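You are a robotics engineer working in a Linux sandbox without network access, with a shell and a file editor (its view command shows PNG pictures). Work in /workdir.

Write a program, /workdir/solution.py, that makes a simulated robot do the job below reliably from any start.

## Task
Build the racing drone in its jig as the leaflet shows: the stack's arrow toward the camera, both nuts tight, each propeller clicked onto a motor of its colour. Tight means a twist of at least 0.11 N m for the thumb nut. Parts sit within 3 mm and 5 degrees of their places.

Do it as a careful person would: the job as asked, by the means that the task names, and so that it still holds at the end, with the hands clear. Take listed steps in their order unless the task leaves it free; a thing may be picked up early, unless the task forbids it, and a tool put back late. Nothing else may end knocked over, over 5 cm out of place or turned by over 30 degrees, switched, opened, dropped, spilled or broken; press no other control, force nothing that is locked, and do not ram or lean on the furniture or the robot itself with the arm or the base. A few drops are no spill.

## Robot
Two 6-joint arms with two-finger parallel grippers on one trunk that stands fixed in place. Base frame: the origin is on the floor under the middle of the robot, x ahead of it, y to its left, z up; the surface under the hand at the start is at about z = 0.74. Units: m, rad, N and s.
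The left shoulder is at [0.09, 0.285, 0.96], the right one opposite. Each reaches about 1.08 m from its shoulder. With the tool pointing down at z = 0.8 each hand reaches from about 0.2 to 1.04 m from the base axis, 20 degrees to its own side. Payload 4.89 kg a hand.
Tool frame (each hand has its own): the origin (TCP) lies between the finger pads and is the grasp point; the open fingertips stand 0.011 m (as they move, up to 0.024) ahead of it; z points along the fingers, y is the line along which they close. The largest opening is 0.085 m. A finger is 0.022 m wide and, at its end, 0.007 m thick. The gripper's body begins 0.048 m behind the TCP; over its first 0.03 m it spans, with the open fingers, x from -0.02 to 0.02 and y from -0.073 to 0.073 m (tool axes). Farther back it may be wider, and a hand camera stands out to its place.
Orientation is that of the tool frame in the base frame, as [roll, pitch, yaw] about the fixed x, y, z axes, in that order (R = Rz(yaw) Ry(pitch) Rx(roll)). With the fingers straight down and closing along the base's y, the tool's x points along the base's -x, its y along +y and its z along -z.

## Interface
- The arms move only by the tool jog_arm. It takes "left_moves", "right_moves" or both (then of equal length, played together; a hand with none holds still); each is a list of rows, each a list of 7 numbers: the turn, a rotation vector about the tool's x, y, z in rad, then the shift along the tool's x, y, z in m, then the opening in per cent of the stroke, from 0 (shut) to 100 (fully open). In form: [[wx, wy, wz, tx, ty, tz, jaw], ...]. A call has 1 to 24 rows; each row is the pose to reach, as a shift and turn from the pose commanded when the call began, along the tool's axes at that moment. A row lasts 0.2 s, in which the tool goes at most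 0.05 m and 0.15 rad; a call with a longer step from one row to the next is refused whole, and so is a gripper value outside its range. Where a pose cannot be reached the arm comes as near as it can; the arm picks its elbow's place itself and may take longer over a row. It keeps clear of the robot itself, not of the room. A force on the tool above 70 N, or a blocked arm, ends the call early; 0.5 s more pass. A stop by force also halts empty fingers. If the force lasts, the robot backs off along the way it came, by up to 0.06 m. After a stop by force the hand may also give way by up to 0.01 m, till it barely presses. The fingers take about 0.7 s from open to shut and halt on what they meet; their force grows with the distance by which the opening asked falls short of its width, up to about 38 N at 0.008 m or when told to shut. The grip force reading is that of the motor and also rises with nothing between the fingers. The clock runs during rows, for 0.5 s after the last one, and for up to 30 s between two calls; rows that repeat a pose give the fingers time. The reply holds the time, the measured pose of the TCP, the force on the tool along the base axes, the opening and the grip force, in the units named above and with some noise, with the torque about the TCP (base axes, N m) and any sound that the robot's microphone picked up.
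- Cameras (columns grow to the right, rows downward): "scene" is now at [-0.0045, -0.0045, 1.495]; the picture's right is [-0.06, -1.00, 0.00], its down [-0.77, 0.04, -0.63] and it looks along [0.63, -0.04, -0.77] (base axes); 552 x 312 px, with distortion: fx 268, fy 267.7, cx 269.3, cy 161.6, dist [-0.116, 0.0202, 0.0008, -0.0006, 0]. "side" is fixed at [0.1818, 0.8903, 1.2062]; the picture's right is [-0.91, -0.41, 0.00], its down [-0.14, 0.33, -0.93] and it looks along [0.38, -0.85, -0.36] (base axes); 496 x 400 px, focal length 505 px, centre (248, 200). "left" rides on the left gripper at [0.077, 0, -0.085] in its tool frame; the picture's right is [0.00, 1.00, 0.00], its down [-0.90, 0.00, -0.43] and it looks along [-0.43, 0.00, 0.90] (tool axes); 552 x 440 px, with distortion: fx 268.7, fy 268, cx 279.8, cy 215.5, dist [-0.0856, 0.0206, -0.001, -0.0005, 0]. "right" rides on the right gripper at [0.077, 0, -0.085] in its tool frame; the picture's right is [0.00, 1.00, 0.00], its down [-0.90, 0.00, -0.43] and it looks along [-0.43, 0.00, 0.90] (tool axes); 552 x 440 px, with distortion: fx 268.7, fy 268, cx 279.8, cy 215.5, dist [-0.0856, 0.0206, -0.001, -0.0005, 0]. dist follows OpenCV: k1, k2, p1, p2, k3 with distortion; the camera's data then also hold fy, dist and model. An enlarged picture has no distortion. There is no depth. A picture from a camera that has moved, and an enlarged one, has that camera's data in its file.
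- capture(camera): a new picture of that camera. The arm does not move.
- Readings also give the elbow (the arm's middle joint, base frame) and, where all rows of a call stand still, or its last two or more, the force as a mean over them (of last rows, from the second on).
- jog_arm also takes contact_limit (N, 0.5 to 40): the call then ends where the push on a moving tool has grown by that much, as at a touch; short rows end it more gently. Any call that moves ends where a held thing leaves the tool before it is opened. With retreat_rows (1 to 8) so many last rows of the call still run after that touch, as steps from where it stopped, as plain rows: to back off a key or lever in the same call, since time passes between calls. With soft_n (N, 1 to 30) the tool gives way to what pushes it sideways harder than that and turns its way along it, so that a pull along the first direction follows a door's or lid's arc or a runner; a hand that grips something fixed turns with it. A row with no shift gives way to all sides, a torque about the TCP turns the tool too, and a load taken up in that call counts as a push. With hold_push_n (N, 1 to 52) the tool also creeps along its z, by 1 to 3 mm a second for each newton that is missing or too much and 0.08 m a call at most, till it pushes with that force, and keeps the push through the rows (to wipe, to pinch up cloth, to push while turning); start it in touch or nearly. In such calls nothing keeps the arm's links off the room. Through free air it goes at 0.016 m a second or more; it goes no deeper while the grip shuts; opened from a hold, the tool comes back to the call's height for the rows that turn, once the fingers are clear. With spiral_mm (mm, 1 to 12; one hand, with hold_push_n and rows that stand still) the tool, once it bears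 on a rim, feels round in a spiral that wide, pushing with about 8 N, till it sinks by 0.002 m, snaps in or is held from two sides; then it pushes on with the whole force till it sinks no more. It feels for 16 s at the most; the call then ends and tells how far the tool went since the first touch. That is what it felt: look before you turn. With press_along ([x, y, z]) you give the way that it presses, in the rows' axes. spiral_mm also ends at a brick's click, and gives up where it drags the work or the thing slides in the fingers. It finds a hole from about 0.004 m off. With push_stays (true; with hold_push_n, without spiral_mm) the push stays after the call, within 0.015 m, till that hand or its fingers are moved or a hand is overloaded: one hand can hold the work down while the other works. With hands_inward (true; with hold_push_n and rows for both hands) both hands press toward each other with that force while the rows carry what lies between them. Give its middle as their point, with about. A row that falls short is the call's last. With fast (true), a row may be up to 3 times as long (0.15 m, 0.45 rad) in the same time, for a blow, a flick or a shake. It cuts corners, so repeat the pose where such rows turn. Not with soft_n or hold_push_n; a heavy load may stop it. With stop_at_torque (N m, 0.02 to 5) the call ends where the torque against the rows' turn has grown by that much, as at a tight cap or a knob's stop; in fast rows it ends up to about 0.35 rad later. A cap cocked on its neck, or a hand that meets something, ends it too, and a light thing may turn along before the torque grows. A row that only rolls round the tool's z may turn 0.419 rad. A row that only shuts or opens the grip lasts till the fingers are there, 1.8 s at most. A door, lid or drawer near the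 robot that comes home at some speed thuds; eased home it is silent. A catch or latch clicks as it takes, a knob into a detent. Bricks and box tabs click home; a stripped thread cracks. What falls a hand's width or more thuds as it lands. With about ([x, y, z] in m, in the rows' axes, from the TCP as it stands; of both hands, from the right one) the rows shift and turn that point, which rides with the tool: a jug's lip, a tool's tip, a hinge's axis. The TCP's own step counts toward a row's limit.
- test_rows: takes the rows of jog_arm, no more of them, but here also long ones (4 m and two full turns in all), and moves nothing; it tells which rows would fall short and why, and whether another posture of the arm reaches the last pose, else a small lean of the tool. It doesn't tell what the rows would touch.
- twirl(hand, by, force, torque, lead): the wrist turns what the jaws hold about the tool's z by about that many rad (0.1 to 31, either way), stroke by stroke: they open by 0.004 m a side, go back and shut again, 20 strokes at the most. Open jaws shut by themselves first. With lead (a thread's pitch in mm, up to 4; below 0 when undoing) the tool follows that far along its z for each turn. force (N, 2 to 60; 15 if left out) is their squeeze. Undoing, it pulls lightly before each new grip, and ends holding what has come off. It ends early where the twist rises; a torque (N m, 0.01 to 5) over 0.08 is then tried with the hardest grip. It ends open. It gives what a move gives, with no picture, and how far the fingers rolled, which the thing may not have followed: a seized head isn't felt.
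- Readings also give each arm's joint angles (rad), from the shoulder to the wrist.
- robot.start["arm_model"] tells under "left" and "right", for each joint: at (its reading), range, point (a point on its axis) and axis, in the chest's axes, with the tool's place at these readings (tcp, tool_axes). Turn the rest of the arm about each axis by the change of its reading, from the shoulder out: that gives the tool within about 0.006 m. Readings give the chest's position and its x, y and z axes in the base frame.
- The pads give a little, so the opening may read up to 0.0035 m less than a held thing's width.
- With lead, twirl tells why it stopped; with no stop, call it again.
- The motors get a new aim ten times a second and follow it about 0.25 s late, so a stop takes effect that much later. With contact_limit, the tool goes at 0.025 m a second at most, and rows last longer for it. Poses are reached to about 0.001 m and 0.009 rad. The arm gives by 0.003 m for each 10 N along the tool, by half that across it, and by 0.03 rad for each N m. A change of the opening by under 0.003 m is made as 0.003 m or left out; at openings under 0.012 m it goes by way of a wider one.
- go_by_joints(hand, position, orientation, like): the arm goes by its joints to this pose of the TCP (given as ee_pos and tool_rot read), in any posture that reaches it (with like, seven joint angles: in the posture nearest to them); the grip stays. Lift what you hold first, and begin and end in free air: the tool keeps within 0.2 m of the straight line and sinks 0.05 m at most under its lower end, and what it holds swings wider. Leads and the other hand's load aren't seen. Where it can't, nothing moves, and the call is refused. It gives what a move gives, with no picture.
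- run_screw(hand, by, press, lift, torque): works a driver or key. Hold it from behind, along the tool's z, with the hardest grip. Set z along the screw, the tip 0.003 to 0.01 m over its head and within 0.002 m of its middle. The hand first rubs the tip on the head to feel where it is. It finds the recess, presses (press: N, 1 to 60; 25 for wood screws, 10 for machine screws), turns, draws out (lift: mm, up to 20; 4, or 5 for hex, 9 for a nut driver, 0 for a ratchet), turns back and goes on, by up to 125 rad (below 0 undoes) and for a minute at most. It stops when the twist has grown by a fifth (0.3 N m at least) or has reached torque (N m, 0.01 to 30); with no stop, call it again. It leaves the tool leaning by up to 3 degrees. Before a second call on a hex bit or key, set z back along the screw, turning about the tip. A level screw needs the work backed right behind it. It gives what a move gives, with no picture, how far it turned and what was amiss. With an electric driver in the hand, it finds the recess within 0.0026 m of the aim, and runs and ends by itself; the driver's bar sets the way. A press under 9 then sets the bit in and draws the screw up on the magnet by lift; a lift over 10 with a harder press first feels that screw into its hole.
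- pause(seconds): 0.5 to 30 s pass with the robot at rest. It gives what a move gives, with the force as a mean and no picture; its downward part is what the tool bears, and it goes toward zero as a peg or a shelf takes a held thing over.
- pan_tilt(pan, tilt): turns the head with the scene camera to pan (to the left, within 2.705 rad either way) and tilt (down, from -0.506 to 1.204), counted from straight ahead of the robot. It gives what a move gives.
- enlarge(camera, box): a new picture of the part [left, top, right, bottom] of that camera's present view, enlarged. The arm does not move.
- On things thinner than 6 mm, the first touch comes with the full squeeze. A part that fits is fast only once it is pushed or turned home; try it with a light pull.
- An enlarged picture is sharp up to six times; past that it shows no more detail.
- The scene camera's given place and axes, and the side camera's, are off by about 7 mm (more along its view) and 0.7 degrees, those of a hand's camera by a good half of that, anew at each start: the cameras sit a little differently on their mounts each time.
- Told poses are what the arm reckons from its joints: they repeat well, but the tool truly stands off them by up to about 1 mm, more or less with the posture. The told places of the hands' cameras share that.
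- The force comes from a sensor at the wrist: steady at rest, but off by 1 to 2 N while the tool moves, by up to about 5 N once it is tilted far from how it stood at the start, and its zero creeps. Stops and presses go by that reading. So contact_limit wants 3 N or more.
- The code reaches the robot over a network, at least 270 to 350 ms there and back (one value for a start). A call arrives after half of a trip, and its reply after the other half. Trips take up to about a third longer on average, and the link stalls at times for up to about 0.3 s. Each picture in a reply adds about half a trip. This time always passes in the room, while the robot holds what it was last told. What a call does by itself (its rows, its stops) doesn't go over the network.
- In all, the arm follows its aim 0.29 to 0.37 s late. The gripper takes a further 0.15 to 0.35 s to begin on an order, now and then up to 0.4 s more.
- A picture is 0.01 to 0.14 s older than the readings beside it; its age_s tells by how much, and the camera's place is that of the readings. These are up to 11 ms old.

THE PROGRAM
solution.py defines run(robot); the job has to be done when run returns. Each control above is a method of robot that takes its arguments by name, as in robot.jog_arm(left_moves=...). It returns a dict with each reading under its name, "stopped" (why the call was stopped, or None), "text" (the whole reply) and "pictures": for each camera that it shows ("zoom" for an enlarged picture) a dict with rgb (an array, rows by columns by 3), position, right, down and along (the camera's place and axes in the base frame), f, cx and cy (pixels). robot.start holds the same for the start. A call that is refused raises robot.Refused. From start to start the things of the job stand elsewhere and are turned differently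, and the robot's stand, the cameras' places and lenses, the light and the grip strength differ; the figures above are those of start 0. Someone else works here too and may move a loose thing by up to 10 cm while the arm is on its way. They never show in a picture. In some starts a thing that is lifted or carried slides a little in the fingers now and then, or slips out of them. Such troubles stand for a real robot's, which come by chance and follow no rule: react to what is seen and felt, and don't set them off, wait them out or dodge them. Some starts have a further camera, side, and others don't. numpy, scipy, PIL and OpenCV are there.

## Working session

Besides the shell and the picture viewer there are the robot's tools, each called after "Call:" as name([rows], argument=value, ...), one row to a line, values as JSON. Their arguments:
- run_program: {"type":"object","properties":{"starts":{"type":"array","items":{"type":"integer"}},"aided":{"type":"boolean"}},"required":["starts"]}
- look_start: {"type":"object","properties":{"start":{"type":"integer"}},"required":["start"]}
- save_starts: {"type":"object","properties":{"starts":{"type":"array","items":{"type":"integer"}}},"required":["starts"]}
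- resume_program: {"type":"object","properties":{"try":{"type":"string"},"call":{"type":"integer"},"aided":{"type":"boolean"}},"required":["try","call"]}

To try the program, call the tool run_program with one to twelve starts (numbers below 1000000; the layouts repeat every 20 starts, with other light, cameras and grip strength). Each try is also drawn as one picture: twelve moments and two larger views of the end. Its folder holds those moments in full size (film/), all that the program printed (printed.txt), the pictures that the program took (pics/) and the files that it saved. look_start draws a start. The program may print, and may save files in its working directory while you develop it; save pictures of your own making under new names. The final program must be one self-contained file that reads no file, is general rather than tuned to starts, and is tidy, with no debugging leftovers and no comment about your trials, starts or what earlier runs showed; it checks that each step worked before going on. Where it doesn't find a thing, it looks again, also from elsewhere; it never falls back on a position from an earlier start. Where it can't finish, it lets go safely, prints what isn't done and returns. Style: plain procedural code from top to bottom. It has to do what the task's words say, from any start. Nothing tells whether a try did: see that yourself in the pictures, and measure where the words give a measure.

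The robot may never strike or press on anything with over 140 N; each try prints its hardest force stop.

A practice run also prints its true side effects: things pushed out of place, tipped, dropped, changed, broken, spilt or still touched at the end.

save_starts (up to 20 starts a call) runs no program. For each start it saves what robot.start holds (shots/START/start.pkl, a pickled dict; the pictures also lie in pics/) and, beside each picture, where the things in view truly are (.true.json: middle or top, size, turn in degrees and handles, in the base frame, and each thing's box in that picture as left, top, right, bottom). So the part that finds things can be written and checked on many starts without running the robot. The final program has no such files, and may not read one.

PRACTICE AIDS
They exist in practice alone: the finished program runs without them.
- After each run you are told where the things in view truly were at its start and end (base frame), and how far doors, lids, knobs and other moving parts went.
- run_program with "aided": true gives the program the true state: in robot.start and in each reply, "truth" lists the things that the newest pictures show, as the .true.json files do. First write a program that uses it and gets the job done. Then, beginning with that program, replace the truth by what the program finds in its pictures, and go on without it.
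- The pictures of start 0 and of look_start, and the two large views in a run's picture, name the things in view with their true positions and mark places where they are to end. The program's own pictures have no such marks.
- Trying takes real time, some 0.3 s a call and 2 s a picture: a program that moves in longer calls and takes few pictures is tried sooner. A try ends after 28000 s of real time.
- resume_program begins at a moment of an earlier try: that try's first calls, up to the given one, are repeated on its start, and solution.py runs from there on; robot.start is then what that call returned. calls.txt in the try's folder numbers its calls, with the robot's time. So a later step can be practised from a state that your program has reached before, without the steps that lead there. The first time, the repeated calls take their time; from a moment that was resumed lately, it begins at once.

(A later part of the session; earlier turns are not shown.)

Call:
run_program(starts=[92,93,94,95,96,97,98,99,100,101,102,103])

```text
start 92: the program ran to its end; ended at 1230 s after 423 calls; force stops 0; side effects: none; picture: runs/033_start92/film.png
truly, at the start (base frame, m): red motor arm middle [0.344, 0.063, 0.756], turned 80.0 degrees; blue motor arm middle [0.357, 0.257, 0.756], turned -64.0 degrees; red motor arm middle [0.53, 0.126, 0.756], turned 87.0 degrees; blue motor arm middle [0.644, 0.253, 0.756], turned -158.0 degrees; mid plate middle [0.524, -0.323, 0.763], turned -173.0 degrees; top plate middle [0.636, -0.358, 0.754], turned -160.0 degrees; flight stack middle [0.611, 0.131, 0.746], turned -49.0 degrees; flight camera middle [0.615, 0.062, 0.751], turned -119.0 degrees; red racing propeller middle [0.315, -0.354, 0.761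], turned 125.0 degrees; blue racing propeller middle [0.39, -0.308, 0.761], turned 118.0 degrees; red racing propeller middle [0.352, -0.331, 0.761], turned 123.0 degrees; blue racing propeller middle [0.428, -0.285, 0.761], turned 121.0 degrees; thumb nut middle [0.413, 0.12, 0.746], turned 171.0 degrees; thumb nut middle [0.349, 0.159, 0.746], turned -134.0 degrees; bottom plate middle [0.472, -0.085, 0.776], turned -90.0 degrees; racing drone leaflet middle [0.77, -0.058, 0.873], turned -90.0 degrees
truly, at the end (base frame, m): red motor arm middle [0.422, -0.032, 0.771], turned 137.0 degrees; blue motor arm middle [0.423, -0.138, 0.771], turned -136.0 degrees; red motor arm middle [0.531, -0.139, 0.771], turned -46.0 degrees; blue motor arm middle [0.531, -0.031, 0.771], turned 45.0 degrees; mid plate middle [0.474, -0.085, 0.775], turned -90.0 degrees; top plate middle [0.477, -0.085, 0.792], turned -90.0 degrees; flight stack middle [0.477, -0.085, 0.77], turned -90.0 degrees; flight camera middle [0.413, -0.085, 0.775], turned -90.0 degrees; red racing propeller middle [0.567, -0.176, 0.785], turned 135.0 degrees; blue racing propeller middle [0.568, 0.006, 0.785], turned -135.0 degrees; red racing propeller middle [0.385, 0.003, 0.785], turned 136.0 degrees; blue racing propeller middle [0.386, -0.174, 0.785], turned -136.0 degrees; thumb nut middle [0.517, -0.085, 0.798], turned 128.0 degrees; thumb nut middle [0.437, -0.085, 0.798], turned 164.0 degrees; shirt tub middle [0.432, -0.865, 0.782], turned -180.0 degrees; plate rest middle [0.592, -0.374, 0.746], turned -70.0 degrees
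real 3783 cpu 294 sim 1230.3 calls 423

start 93: the program ran to its end; ended at 1170 s after 452 calls; force stops 0; side effects: none; picture: runs/033_start93/film.png
truly, at the start (base frame, m): red motor arm middle [0.268, 0.09, 0.756], turned 98.0 degrees; blue motor arm middle [0.334, 0.228, 0.756], turned 22.0 degrees; red motor arm middle [0.445, 0.081, 0.756], turned -92.0 degrees; blue motor arm middle [0.355, 0.093, 0.756], turned 107.0 degrees; mid plate middle [0.264, -0.16, 0.761], turned -150.0 degrees; top plate middle [0.594, -0.413, 0.754], turned -160.0 degrees; flight stack middle [0.505, 0.071, 0.746], turned -27.0 degrees; flight camera middle [0.585, 0.159, 0.751], turned -40.0 degrees; red racing propeller middle [0.282, -0.418, 0.761], turned 72.0 degrees; blue racing propeller middle [0.363, -0.451, 0.761], turned 65.0 degrees; red racing propeller middle [0.322, -0.434, 0.761], turned 70.0 degrees; blue racing propeller middle [0.404, -0.467, 0.761], turned 68.0 degrees; thumb nut middle [0.482, -0.296, 0.746], turned -48.0 degrees; thumb nut middle [0.236, -0.297, 0.746], turned 143.0 degrees; plate rest middle [0.55, -0.429, 0.746], turned -70.0 degrees; racing drone leaflet middle [0.711, -0.085, 0.873], turned -90.0 degrees
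truly, at the end (base frame, m): red motor arm middle [0.372, -0.082, 0.771], turned 137.0 degrees; blue motor arm middle [0.374, -0.189, 0.771], turned -135.0 degrees; red motor arm middle [0.481, -0.188, 0.771], turned -45.0 degrees; blue motor arm middle [0.481, -0.08, 0.771], turned 46.0 degrees; mid plate middle [0.424, -0.135, 0.775], turned -90.0 degrees; top plate middle [0.428, -0.134, 0.792], turned -90.0 degrees; flight stack middle [0.427, -0.135, 0.77], turned -90.0 degrees; flight camera middle [0.363, -0.135, 0.775], turned -90.0 degrees; red racing propeller middle [0.518, -0.225, 0.785], turned 135.0 degrees; blue racing propeller middle [0.338, -0.226, 0.785], turned -135.0 degrees; red racing propeller middle [0.335, -0.046, 0.785], turned 136.0 degrees; blue racing propeller middle [0.517, -0.043, 0.785], turned -134.0 degrees; thumb nut middle [0.387, -0.135, 0.798], turned -114.0 degrees; thumb nut middle [0.467, -0.134, 0.798], turned 154.0 degrees; propeller stand middle [0.343, -0.442, 0.751], turned -112.0 degrees; plate rest middle [0.55, -0.429, 0.746], turned -70.0 degrees
real 3442 cpu 148 sim 1170.3 calls 452

start 94: the program ran to its end; ended at 1181 s after 461 calls; force stops 0; side effects: none; picture: runs/033_start94/film.png
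truly, at the start (base frame, m): red motor arm middle [0.318, 0.037, 0.756], turned 27.0 degrees; blue motor arm middle [0.357, 0.231, 0.756], turned 84.0 degrees; red motor arm middle [0.532, 0.163, 0.756], turned 83.0 degrees; blue motor arm middle [0.433, 0.133, 0.756], turned -93.0 degrees; mid plate middle [0.628, -0.376, 0.765], turned -8.0 degrees; top plate middle [0.722, -0.336, 0.754], turned 169.0 degrees; flight stack middle [0.553, 0.305, 0.746], turned -14.0 degrees; flight camera middle [0.46, 0.278, 0.751], turned -31.0 degrees; red racing propeller middle [0.299, -0.275, 0.761], turned 78.0 degrees; blue racing propeller middle [0.384, -0.299, 0.761], turned 71.0 degrees; red racing propeller middle [0.341, -0.287, 0.761], turned 76.0 degrees; blue racing propeller middle [0.426, -0.311, 0.761], turned 74.0 degrees; thumb nut middle [0.299, -0.381, 0.746], turned -103.0 degrees; thumb nut middle [0.567, 0.064, 0.746], turned 112.0 degrees; plate rest middle [0.676, -0.327, 0.746], turned -101.0 degrees; propeller stand middle [0.363, -0.293, 0.751], turned -106.0 degrees
truly, at the end (base frame, m): red motor arm middle [0.532, -0.139, 0.771], turned -45.0 degrees; blue motor arm middle [0.531, -0.03, 0.771], turned 45.0 degrees; red motor arm middle [0.424, -0.031, 0.771], turned 134.0 degrees; blue motor arm middle [0.424, -0.139, 0.771], turned -135.0 degrees; mid plate middle [0.474, -0.085, 0.775], turned -89.0 degrees; top plate middle [0.477, -0.085, 0.792], turned 90.0 degrees; flight stack middle [0.477, -0.085, 0.77], turned -89.0 degrees; flight camera middle [0.413, -0.086, 0.775], turned -89.0 degrees; red racing propeller middle [0.568, -0.175, 0.785], turned -45.0 degrees; blue racing propeller middle [0.567, 0.006, 0.785], turned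 45.0 degrees; red racing propeller middle [0.388, 0.006, 0.785], turned -46.0 degrees; blue racing propeller middle [0.388, -0.176, 0.785], turned 45.0 degrees; thumb nut middle [0.517, -0.085, 0.798], turned 27.0 degrees; thumb nut middle [0.437, -0.085, 0.798], turned 68.0 degrees; shirt tub middle [0.432, -0.865, 0.782], turned -180.0 degrees; propeller stand middle [0.363, -0.293, 0.751], turned -106.0 degrees
real 3414 cpu 137 sim 1180.9 calls 461

start 95: the program ran to its end; ended at 1144 s after 406 calls; force stops 0; side effects: none; picture: runs/033_start95/film.png
truly, at the start (base frame, m): red motor arm middle [0.385, 0.271, 0.756], turned 1.0 degrees; blue motor arm middle [0.649, 0.205, 0.756], turned 103.0 degrees; red motor arm middle [0.741, 0.375, 0.756], turned -172.0 degrees; blue motor arm middle [0.398, 0.195, 0.756], turned 25.0 degrees; mid plate middle [0.748, -0.278, 0.754], turned -171.0 degrees; top plate middle [0.664, -0.276, 0.754], turned -171.0 degrees; flight stack middle [0.616, 0.342, 0.746], turned -179.0 degrees; flight camera middle [0.577, 0.192, 0.751], turned -118.0 degrees; red racing propeller middle [0.372, -0.118, 0.761], turned 61.0 degrees; blue racing propeller middle [0.445, -0.166, 0.761], turned 54.0 degrees; red racing propeller middle [0.408, -0.142, 0.761], turned 59.0 degrees; blue racing propeller middle [0.482, -0.19, 0.761], turned 57.0 degrees; thumb nut middle [0.548, 0.256, 0.746], turned 42.0 degrees; thumb nut middle [0.526, 0.2, 0.746], turned 28.0 degrees; bottom plate middle [0.522, 0.015, 0.776], turned -90.0 degrees; racing drone leaflet middle [0.813, 0.049, 0.873], turned -91.0 degrees
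truly, at the end (base frame, m): red motor arm middle [0.581, -0.039, 0.771], turned -45.0 degrees; blue motor arm middle [0.581, 0.07, 0.771], turned 46.0 degrees; red motor arm middle [0.473, 0.069, 0.771], turned 136.0 degrees; blue motor arm middle [0.473, -0.038, 0.771], turned -136.0 degrees; mid plate middle [0.524, 0.015, 0.775], turned -90.0 degrees; top plate middle [0.527, 0.016, 0.792], turned -90.0 degrees; flight stack middle [0.528, 0.015, 0.77], turned -91.0 degrees; flight camera middle [0.463, 0.015, 0.775], turned -90.0 degrees; red racing propeller middle [0.436, 0.104, 0.785], turned -40.0 degrees; blue racing propeller middle [0.617, 0.107, 0.785], turned 44.0 degrees; red racing propeller middle [0.618, -0.075, 0.785], turned -45.0 degrees; blue racing propeller middle [0.436, -0.074, 0.785], turned 45.0 degrees; thumb nut middle [0.487, 0.015, 0.798], turned -21.0 degrees; thumb nut middle [0.567, 0.015, 0.798], turned 2.0 degrees; shirt tub middle [0.482, -0.765, 0.782], turned -180.0 degrees; plate rest middle [0.617, -0.283, 0.746], turned -81.0 degrees
real 3408 cpu 184 sim 1144.2 calls 406

start 96: the program ran to its end; ended at 1142 s after 396 calls; force stops 0; side effects: none; picture: runs/033_start96/film.png
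truly, at the start (base frame, m): red motor arm middle [0.445, 0.151, 0.756], turned 34.0 degrees; blue motor arm middle [0.467, 0.388, 0.756], turned -83.0 degrees; red motor arm middle [0.604, 0.225, 0.756], turned -180.0 degrees; blue motor arm middle [0.629, 0.38, 0.756], turned -69.0 degrees; mid plate middle [0.695, -0.268, 0.766], turned -151.0 degrees; top plate middle [0.771, -0.229, 0.754], turned -151.0 degrees; flight stack middle [0.537, 0.351, 0.746], turned 100.0 degrees; flight camera middle [0.411, 0.306, 0.751], turned 109.0 degrees; red racing propeller middle [0.417, -0.264, 0.761], turned 85.0 degrees; blue racing propeller middle [0.504, -0.279, 0.761], turned 78.0 degrees; red racing propeller middle [0.461, -0.272, 0.761], turned 83.0 degrees; blue racing propeller middle [0.548, -0.286, 0.761], turned 81.0 degrees; thumb nut middle [0.59, -0.151, 0.746], turned -19.0 degrees; thumb nut middle [0.371, 0.247, 0.746], turned -136.0 degrees; propeller stand middle [0.483, -0.275, 0.751], turned -99.0 degrees; plate rest middle [0.73, -0.252, 0.746], turned -61.0 degrees
truly, at the end (base frame, m): red motor arm middle [0.632, -0.038, 0.771], turned -44.0 degrees; blue motor arm middle [0.631, 0.07, 0.771], turned 45.0 degrees; red motor arm middle [0.524, 0.07, 0.771], turned 134.0 degrees; blue motor arm middle [0.524, -0.04, 0.771], turned -133.0 degrees; mid plate middle [0.574, 0.015, 0.775], turned -90.0 degrees; top plate middle [0.577, 0.015, 0.792], turned -90.0 degrees; flight stack middle [0.578, 0.014, 0.77], turned -90.0 degrees; flight camera middle [0.513, 0.014, 0.775], turned -90.0 degrees; red racing propeller middle [0.669, -0.074, 0.785], turned -44.0 degrees; blue racing propeller middle [0.668, 0.106, 0.785], turned 46.0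 degrees; red racing propeller middle [0.488, 0.106, 0.785], turned -46.0 degrees; blue racing propeller middle [0.489, -0.078, 0.785], turned 46.0 degrees; thumb nut middle [0.617, 0.015, 0.798], turned -45.0 degrees; thumb nut middle [0.537, 0.015, 0.798], turned 82.0 degrees; shirt tub middle [0.532, -0.765, 0.782], turned -180.0 degrees; propeller stand middle [0.483, -0.275, 0.751], turned -99.0 degrees
real 3647 cpu 260 sim 1141.5 calls 396

start 97: the program ran to its end; ended at 1081 s after 407 calls; force stops 0; side effects: none; picture: runs/033_start97/film.png
truly, at the start (base frame, m): red motor arm middle [0.318, 0.029, 0.756], turned 105.0 degrees; blue motor arm middle [0.357, 0.28, 0.756], turned 111.0 degrees; red motor arm middle [0.673, 0.359, 0.756], turned -162.0 degrees; blue motor arm middle [0.491, 0.447, 0.756], turned 180.0 degrees; mid plate middle [0.556, -0.247, 0.766], turned -174.0 degrees; top plate middle [0.641, -0.24, 0.754], turned -174.0 degrees; flight stack middle [0.454, 0.2, 0.746], turned -90.0 degrees; flight camera middle [0.481, 0.268, 0.751], turned 93.0 degrees; red racing propeller middle [0.293, -0.189, 0.761], turned 99.0 degrees; blue racing propeller middle [0.38, -0.181, 0.761], turned 92.0 degrees; red racing propeller middle [0.336, -0.185, 0.761], turned 97.0 degrees; blue racing propeller middle [0.424, -0.177, 0.761], turned 95.0 degrees; thumb nut middle [0.358, 0.177, 0.746], turned -13.0 degrees; thumb nut middle [0.526, -0.136, 0.746], turned 8.0 degrees; racing drone leaflet middle [0.764, 0.056, 0.873], turned -89.0 degrees; bottom plate middle [0.471, 0.015, 0.776], turned -90.0 degrees
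truly, at the end (base frame, m): red motor arm middle [0.423, 0.069, 0.771], turned 136.0 degrees; blue motor arm middle [0.424, -0.039, 0.771], turned -135.0 degrees; red motor arm middle [0.532, -0.038, 0.771], turned -44.0 degrees; blue motor arm middle [0.531, 0.07, 0.771], turned 45.0 degrees; mid plate middle [0.474, 0.015, 0.775], turned -90.0 degrees; top plate middle [0.477, 0.015, 0.792], turned -90.0 degrees; flight stack middle [0.477, 0.015, 0.77], turned -90.0 degrees; flight camera middle [0.413, 0.015, 0.775], turned -90.0 degrees; red racing propeller middle [0.569, -0.074, 0.785], turned -44.0 degrees; blue racing propeller middle [0.567, 0.106, 0.785], turned 45.0 degrees; red racing propeller middle [0.386, 0.104, 0.785], turned 136.0 degrees; blue racing propeller middle [0.387, -0.075, 0.785], turned 45.0 degrees; thumb nut middle [0.437, 0.016, 0.798], turned -96.0 degrees; thumb nut middle [0.517, 0.016, 0.798], turned -23.0 degrees; shirt tub middle [0.432, -0.765, 0.782], turned -180.0 degrees
real 3163 cpu 125 sim 1080.7 calls 407

start 98: the program ran to its end; ended at 1121 s after 404 calls; force stops 0; side effects: none; picture: runs/033_start98/film.png
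truly, at the start (base frame, m): red motor arm middle [0.359, 0.249, 0.756], turned -74.0 degrees; blue motor arm middle [0.437, 0.243, 0.756], turned 92.0 degrees; red motor arm middle [0.617, 0.258, 0.756], turned -85.0 degrees; blue motor arm middle [0.389, 0.103, 0.756], turned 25.0 degrees; mid plate middle [0.613, -0.358, 0.766], turned -3.0 degrees; top plate middle [0.688, -0.319, 0.754], turned -173.0 degrees; flight stack middle [0.523, 0.12, 0.746], turned -72.0 degrees; flight camera middle [0.562, 0.324, 0.751], turned -128.0 degrees; red racing propeller middle [0.393, -0.368, 0.761], turned 117.0 degrees; blue racing propeller middle [0.474, -0.334, 0.761], turned 110.0 degrees; red racing propeller middle [0.433, -0.351, 0.761], turned 115.0 degrees; blue racing propeller middle [0.514, -0.316, 0.761], turned 113.0 degrees; thumb nut middle [0.354, -0.02, 0.746], turned 76.0 degrees; thumb nut middle [0.629, 0.11, 0.746], turned -12.0 degrees; plate rest middle [0.641, -0.325, 0.746], turned -83.0 degrees; bottom plate middle [0.522, -0.035, 0.776], turned -90.0 degrees
truly, at the end (base frame, m): red motor arm middle [0.582, -0.088, 0.771], turned -44.0 degrees; blue motor arm middle [0.474, -0.089, 0.771], turned -135.0 degrees; red motor arm middle [0.473, 0.019, 0.771], turned 135.0 degrees; blue motor arm middle [0.581, 0.019, 0.771], turned 45.0 degrees; mid plate middle [0.525, -0.035, 0.775], turned -90.0 degrees; top plate middle [0.527, -0.035, 0.792], turned -90.0 degrees; flight stack middle [0.528, -0.035, 0.77], turned -90.0 degrees; flight camera middle [0.463, -0.035, 0.775], turned -90.0 degrees; red racing propeller middle [0.437, 0.055, 0.785], turned 135.0 degrees; blue racing propeller middle [0.438, -0.126, 0.785], turned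 -134.0 degrees; red racing propeller middle [0.619, -0.124, 0.785], turned 136.0 degrees; blue racing propeller middle [0.618, 0.056, 0.785], turned -134.0 degrees; thumb nut middle [0.567, -0.035, 0.798], turned 122.0 degrees; thumb nut middle [0.487, -0.035, 0.798], turned 171.0 degrees; shirt tub middle [0.482, -0.815, 0.782], turned -180.0 degrees; propeller stand middle [0.454, -0.342, 0.751], turned -67.0 degrees
real 3381 cpu 154 sim 1120.9 calls 404

start 99: the program ran to its end; ended at 1195 s after 441 calls; force stops 0; side effects: none; picture: runs/033_start99/film.png
truly, at the start (base frame, m): red motor arm middle [0.246, 0.249, 0.756], turned 72.0 degrees; blue motor arm middle [0.526, 0.394, 0.756], turned 27.0 degrees; red motor arm middle [0.363, 0.32, 0.756], turned -104.0 degrees; blue motor arm middle [0.456, 0.267, 0.756], turned 72.0 degrees; mid plate middle [0.562, -0.193, 0.766], turned 154.0 degrees; top plate middle [0.637, -0.232, 0.754], turned 154.0 degrees; flight stack middle [0.253, 0.092, 0.746], turned -33.0 degrees; flight camera middle [0.329, 0.218, 0.751], turned -30.0 degrees; red racing propeller middle [0.319, -0.299, 0.761], turned 130.0 degrees; blue racing propeller middle [0.39, -0.248, 0.761], turned 123.0 degrees; red racing propeller middle [0.355, -0.273, 0.761], turned 128.0 degrees; blue racing propeller middle [0.426, -0.222, 0.761], turned 126.0 degrees; thumb nut middle [0.438, -0.124, 0.746], turned 50.0 degrees; thumb nut middle [0.441, 0.162, 0.746], turned 39.0 degrees; plate rest middle [0.595, -0.212, 0.746], turned -116.0 degrees; propeller stand middle [0.372, -0.261, 0.751], turned -54.0 degrees
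truly, at the end (base frame, m): red motor arm middle [0.373, 0.069, 0.771], turned 136.0 degrees; blue motor arm middle [0.374, -0.039, 0.771], turned -134.0 degrees; red motor arm middle [0.482, -0.038, 0.771], turned -44.0 degrees; blue motor arm middle [0.482, 0.069, 0.771], turned 45.0 degrees; mid plate middle [0.425, 0.015, 0.775], turned -90.0 degrees; top plate middle [0.428, 0.015, 0.792], turned 90.0 degrees; flight stack middle [0.428, 0.015, 0.77], turned -90.0 degrees; flight camera middle [0.363, 0.015, 0.775], turned -90.0 degrees; red racing propeller middle [0.519, -0.074, 0.785], turned 136.0 degrees; blue racing propeller middle [0.518, 0.106, 0.785], turned -135.0 degrees; red racing propeller middle [0.336, 0.105, 0.785], turned -44.0 degrees; blue racing propeller middle [0.338, -0.076, 0.785], turned -135.0 degrees; thumb nut middle [0.467, 0.015, 0.798], turned -34.0 degrees; thumb nut middle [0.387, 0.015, 0.798], turned -27.0 degrees; shirt tub middle [0.382, -0.765, 0.782], turned -180.0 degrees; propeller stand middle [0.372, -0.261, 0.751], turned -54.0 degrees
real 3742 cpu 189 sim 1195.0 calls 441

start 100: the program ran to its end; ended at 1177 s after 406 calls; force stops 0; side effects: none; picture: runs/033_start100/film.png
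truly, at the start (base frame, m): red motor arm middle [0.447, 0.275, 0.756], turned 100.0 degrees; blue motor arm middle [0.572, 0.277, 0.756], turned 79.0 degrees; red motor arm middle [0.647, 0.276, 0.756], turned 74.0 degrees; blue motor arm middle [0.612, 0.168, 0.756], turned 179.0 degrees; mid plate middle [0.748, -0.232, 0.766], turned 155.0 degrees; top plate middle [0.823, -0.233, 0.754], turned 152.0 degrees; flight stack middle [0.731, 0.32, 0.746], turned -130.0 degrees; flight camera middle [0.732, 0.41, 0.751], turned -21.0 degrees; red racing propeller middle [0.491, -0.209, 0.761], turned 84.0 degrees; blue racing propeller middle [0.578, -0.225, 0.761], turned 77.0 degrees; red racing propeller middle [0.535, -0.217, 0.761], turned 82.0 degrees; blue racing propeller middle [0.621, -0.233, 0.761], turned 80.0 degrees; thumb nut middle [0.499, 0.174, 0.746], turned -96.0 degrees; thumb nut middle [0.581, -0.323, 0.746], turned -139.0 degrees; bottom plate middle [0.622, 0.015, 0.776], turned -90.0 degrees; propeller stand middle [0.556, -0.221, 0.751], turned -100.0 degrees
truly, at the end (base frame, m): red motor arm middle [0.573, 0.068, 0.771], turned 136.0 degrees; blue motor arm middle [0.574, -0.039, 0.771], turned -134.0 degrees; red motor arm middle [0.682, -0.038, 0.771], turned -43.0 degrees; blue motor arm middle [0.681, 0.07, 0.771], turned 46.0 degrees; mid plate middle [0.624, 0.015, 0.775], turned -90.0 degrees; top plate middle [0.627, 0.015, 0.792], turned 90.0 degrees; flight stack middle [0.627, 0.014, 0.77], turned -90.0 degrees; flight camera middle [0.563, 0.014, 0.775], turned -90.0 degrees; red racing propeller middle [0.72, -0.073, 0.785], turned -44.0 degrees; blue racing propeller middle [0.717, 0.107, 0.785], turned 45.0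 degrees; red racing propeller middle [0.535, 0.104, 0.785], turned -43.0 degrees; blue racing propeller middle [0.538, -0.076, 0.785], turned 45.0 degrees; thumb nut middle [0.587, 0.015, 0.798], turned 163.0 degrees; thumb nut middle [0.667, 0.015, 0.798], turned -98.0 degrees; shirt tub middle [0.582, -0.765, 0.782], turned -180.0 degrees
real 3372 cpu 159 sim 1176.3 calls 406

start 101: the program ran to its end; ended at 1277 s after 473 calls; force stops 0; side effects: none; picture: runs/033_start101/film.png
truly, at the start (base frame, m): red motor arm middle [0.369, 0.288, 0.756], turned -101.0 degrees; blue motor arm middle [0.622, 0.461, 0.756], turned -97.0 degrees; red motor arm middle [0.62, 0.345, 0.756], turned -177.0 degrees; blue motor arm middle [0.544, 0.228, 0.756], turned 111.0 degrees; mid plate middle [0.553, -0.171, 0.766], turned 3.0 degrees; top plate middle [0.633, -0.264, 0.754], turned 175.0 degrees; flight stack middle [0.493, 0.369, 0.746], turned 62.0 degrees; flight camera middle [0.396, 0.176, 0.751], turned 134.0 degrees; red racing propeller middle [0.299, -0.222, 0.761], turned 108.0 degrees; blue racing propeller middle [0.385, -0.201, 0.761], turned 101.0 degrees; red racing propeller middle [0.342, -0.211, 0.761], turned 106.0 degrees; blue racing propeller middle [0.427, -0.191, 0.761], turned 104.0 degrees; thumb nut middle [0.286, -0.022, 0.746], turned -80.0 degrees; thumb nut middle [0.293, 0.304, 0.746], turned -103.0 degrees; racing drone leaflet middle [0.744, 0.058, 0.873], turned -90.0 degrees; bottom plate middle [0.472, 0.015, 0.776], turned -90.0 degrees
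truly, at the end (base frame, m): red motor arm middle [0.532, -0.039, 0.771], turned -45.0 degrees; blue motor arm middle [0.424, -0.039, 0.771], turned -134.0 degrees; red motor arm middle [0.423, 0.068, 0.771], turned 136.0 degrees; blue motor arm middle [0.532, 0.069, 0.771], turned 45.0 degrees; mid plate middle [0.474, 0.015, 0.775], turned -90.0 degrees; top plate middle [0.477, 0.015, 0.792], turned 90.0 degrees; flight stack middle [0.477, 0.015, 0.77], turned -91.0 degrees; flight camera middle [0.413, 0.015, 0.775], turned -90.0 degrees; red racing propeller middle [0.385, 0.104, 0.785], turned 136.0 degrees; blue racing propeller middle [0.568, 0.106, 0.785], turned 45.0 degrees; red racing propeller middle [0.568, -0.075, 0.785], turned 136.0 degrees; blue racing propeller middle [0.388, -0.076, 0.785], turned 45.0 degrees; thumb nut middle [0.437, 0.015, 0.798], turned -148.0 degrees; thumb nut middle [0.517, 0.015, 0.798], turned -126.0 degrees; shirt tub middle [0.432, -0.765, 0.782], turned -180.0 degrees; plate rest middle [0.586, -0.26, 0.746], turned -95.0 degrees
real 3724 cpu 292 sim 1277.0 calls 473

start 102: the program ran to its end; ended at 1181 s after 431 calls; force stops 0; side effects: none; picture: runs/033_start102/film.png
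truly, at the start (base frame, m): red motor arm middle [0.651, 0.123, 0.756], turned -159.0 degrees; blue motor arm middle [0.449, 0.192, 0.756], turned -66.0 degrees; red motor arm middle [0.602, 0.026, 0.756], turned -155.0 degrees; blue motor arm middle [0.745, 0.252, 0.756], turned -90.0 degrees; mid plate middle [0.615, -0.248, 0.766], turned -119.0 degrees; top plate middle [0.713, -0.399, 0.754], turned 174.0 degrees; flight stack middle [0.644, 0.239, 0.746], turned -40.0 degrees; flight camera middle [0.57, 0.278, 0.751], turned -28.0 degrees; red racing propeller middle [0.408, -0.373, 0.761], turned 75.0 degrees; blue racing propeller middle [0.49, -0.403, 0.761], turned 68.0 degrees; red racing propeller middle [0.449, -0.388, 0.761], turned 73.0 degrees; blue racing propeller middle [0.532, -0.417, 0.761], turned 71.0 degrees; thumb nut middle [0.594, -0.302, 0.746], turned 13.0 degrees; thumb nut middle [0.728, -0.085, 0.746], turned -107.0 degrees; bottom plate middle [0.572, -0.135, 0.776], turned -90.0 degrees; propeller stand middle [0.47, -0.395, 0.751], turned -109.0 degrees
truly, at the end (base frame, m): red motor arm middle [0.523, -0.082, 0.771], turned 136.0 degrees; blue motor arm middle [0.523, -0.189, 0.771], turned -135.0 degrees; red motor arm middle [0.631, -0.19, 0.771], turned -46.0 degrees; blue motor arm middle [0.631, -0.08, 0.771], turned 46.0 degrees; mid plate middle [0.574, -0.135, 0.775], turned -90.0 degrees; top plate middle [0.577, -0.136, 0.792], turned -90.0 degrees; flight stack middle [0.577, -0.136, 0.77], turned -90.0 degrees; flight camera middle [0.513, -0.135, 0.775], turned -90.0 degrees; red racing propeller middle [0.667, -0.227, 0.785], turned -45.0 degrees; blue racing propeller middle [0.666, -0.043, 0.785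], turned 45.0 degrees; red racing propeller middle [0.485, -0.046, 0.785], turned -43.0 degrees; blue racing propeller middle [0.486, -0.225, 0.785], turned 45.0 degrees; thumb nut middle [0.617, -0.135, 0.798], turned -11.0 degrees; thumb nut middle [0.537, -0.135, 0.798], turned 179.0 degrees; propeller stand middle [0.469, -0.395, 0.751], turned -109.0 degrees; plate rest middle [0.667, -0.394, 0.746], turned -96.0 degrees
real 3530 cpu 144 sim 1181.2 calls 431

start 103: the program ran to its end; ended at 1164 s after 414 calls; force stops 0; side effects: none; picture: runs/033_start103/film.png
truly, at the start (base frame, m): red motor arm middle [0.777, 0.315, 0.756], turned -130.0 degrees; blue motor arm middle [0.379, 0.153, 0.756], turned 96.0 degrees; red motor arm middle [0.636, 0.16, 0.756], turned 74.0 degrees; blue motor arm middle [0.506, 0.119, 0.756], turned -10.0 degrees; mid plate middle [0.671, -0.358, 0.766], turned 171.0 degrees; top plate middle [0.754, -0.375, 0.754], turned 171.0 degrees; flight stack middle [0.718, 0.073, 0.746], turned -72.0 degrees; flight camera middle [0.547, 0.32, 0.751], turned -39.0 degrees; red racing propeller middle [0.437, -0.345, 0.761], turned 95.0 degrees; blue racing propeller middle [0.525, -0.343, 0.761], turned 88.0 degrees; red racing propeller middle [0.481, -0.344, 0.761], turned 93.0 degrees; blue racing propeller middle [0.569, -0.342, 0.761], turned 91.0 degrees; thumb nut middle [0.406, -0.444, 0.746], turned -48.0 degrees; thumb nut middle [0.505, -0.436, 0.746], turned 139.0 degrees; propeller stand middle [0.503, -0.343, 0.751], turned -89.0 degrees; plate rest middle [0.708, -0.367, 0.746], turned -99.0 degrees
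truly, at the end (base frame, m): red motor arm middle [0.523, -0.031, 0.771], turned 136.0 degrees; blue motor arm middle [0.632, -0.03, 0.771], turned 45.0 degrees; red motor arm middle [0.632, -0.138, 0.771], turned -45.0 degrees; blue motor arm middle [0.524, -0.138, 0.771], turned -135.0 degrees; mid plate middle [0.575, -0.085, 0.775], turned -90.0 degrees; top plate middle [0.578, -0.084, 0.792], turned 90.0 degrees; flight stack middle [0.578, -0.085, 0.77], turned -90.0 degrees; flight camera middle [0.514, -0.085, 0.775], turned -90.0 degrees; red racing propeller middle [0.486, 0.004, 0.785], turned 136.0 degrees; blue racing propeller middle [0.487, -0.175, 0.785], turned -135.0 degrees; red racing propeller middle [0.669, -0.175, 0.785], turned 131.0 degrees; blue racing propeller middle [0.668, 0.007, 0.785], turned -136.0 degrees; thumb nut middle [0.537, -0.085, 0.798], turned -26.0 degrees; thumb nut middle [0.617, -0.085, 0.798], turned -146.0 degrees; shirt tub middle [0.532, -0.865, 0.782], turned -180.0 degrees; propeller stand middle [0.504, -0.343, 0.751], turned -89.0 degrees
real 3426 cpu 165 sim 1163.4 calls 414
```

```bash
cd /workdir; cat > dev/ev.sh <<'E'
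#!/bin/bash
for r in /workdir/runs/$1_start*; do f=$r/trace.txt; echo "${r##*start} snaps $(grep -c 'heard:.*snap' $f) tight $(grep -c 'torque asked' $f) thud $(grep -c 'thud' $f) locate $(grep -c '] locate' $f) $(grep -h 'SLIPPED\|GONE\|NO WAY\|missed\|aside\|slide\|draw out\|Not fin\|Error' $f | sed -E 's/ [0-9]+s\]/]/; s/ \[[- 0-9.]*\].*//' | cut -c1-50 | tr '\n' ';')"; done
E
chmod +x dev/ev.sh; dev/ev.sh 033
```

```text
100 snaps 4 tight 2 thud 0 locate 2 
101 snaps 4 tight 2 thud 0 locate 7 [66] aside mid plate;[328] aside nut;
102 snaps 4 tight 2 thud 0 locate 3 [60] aside mid plate;[75] SLIPPED red arm;
103 snaps 4 tight 2 thud 0 locate 3 [58] SLIPPED red arm;[376] SLIPPED blue propeller;
92 snaps 4 tight 2 thud 0 locate 6 [69] SLIPPED red arm;
93 snaps 4 tight 2 thud 0 locate 3 [38] aside mid plate;[308] aside nut;
94 snaps 4 tight 2 thud 0 locate 3 [154] draw out mid plate;[317] aside nut;
95 snaps 4 tight 2 thud 0 locate 3 [35] aside red propeller;
96 snaps 4 tight 2 thud 0 locate 3 
97 snaps 4 tight 2 thud 0 locate 1 
98 snaps 4 tight 2 thud 0 locate 3 
99 snaps 4 tight 2 thud 0 locate 3 [127] aside red arm;
```

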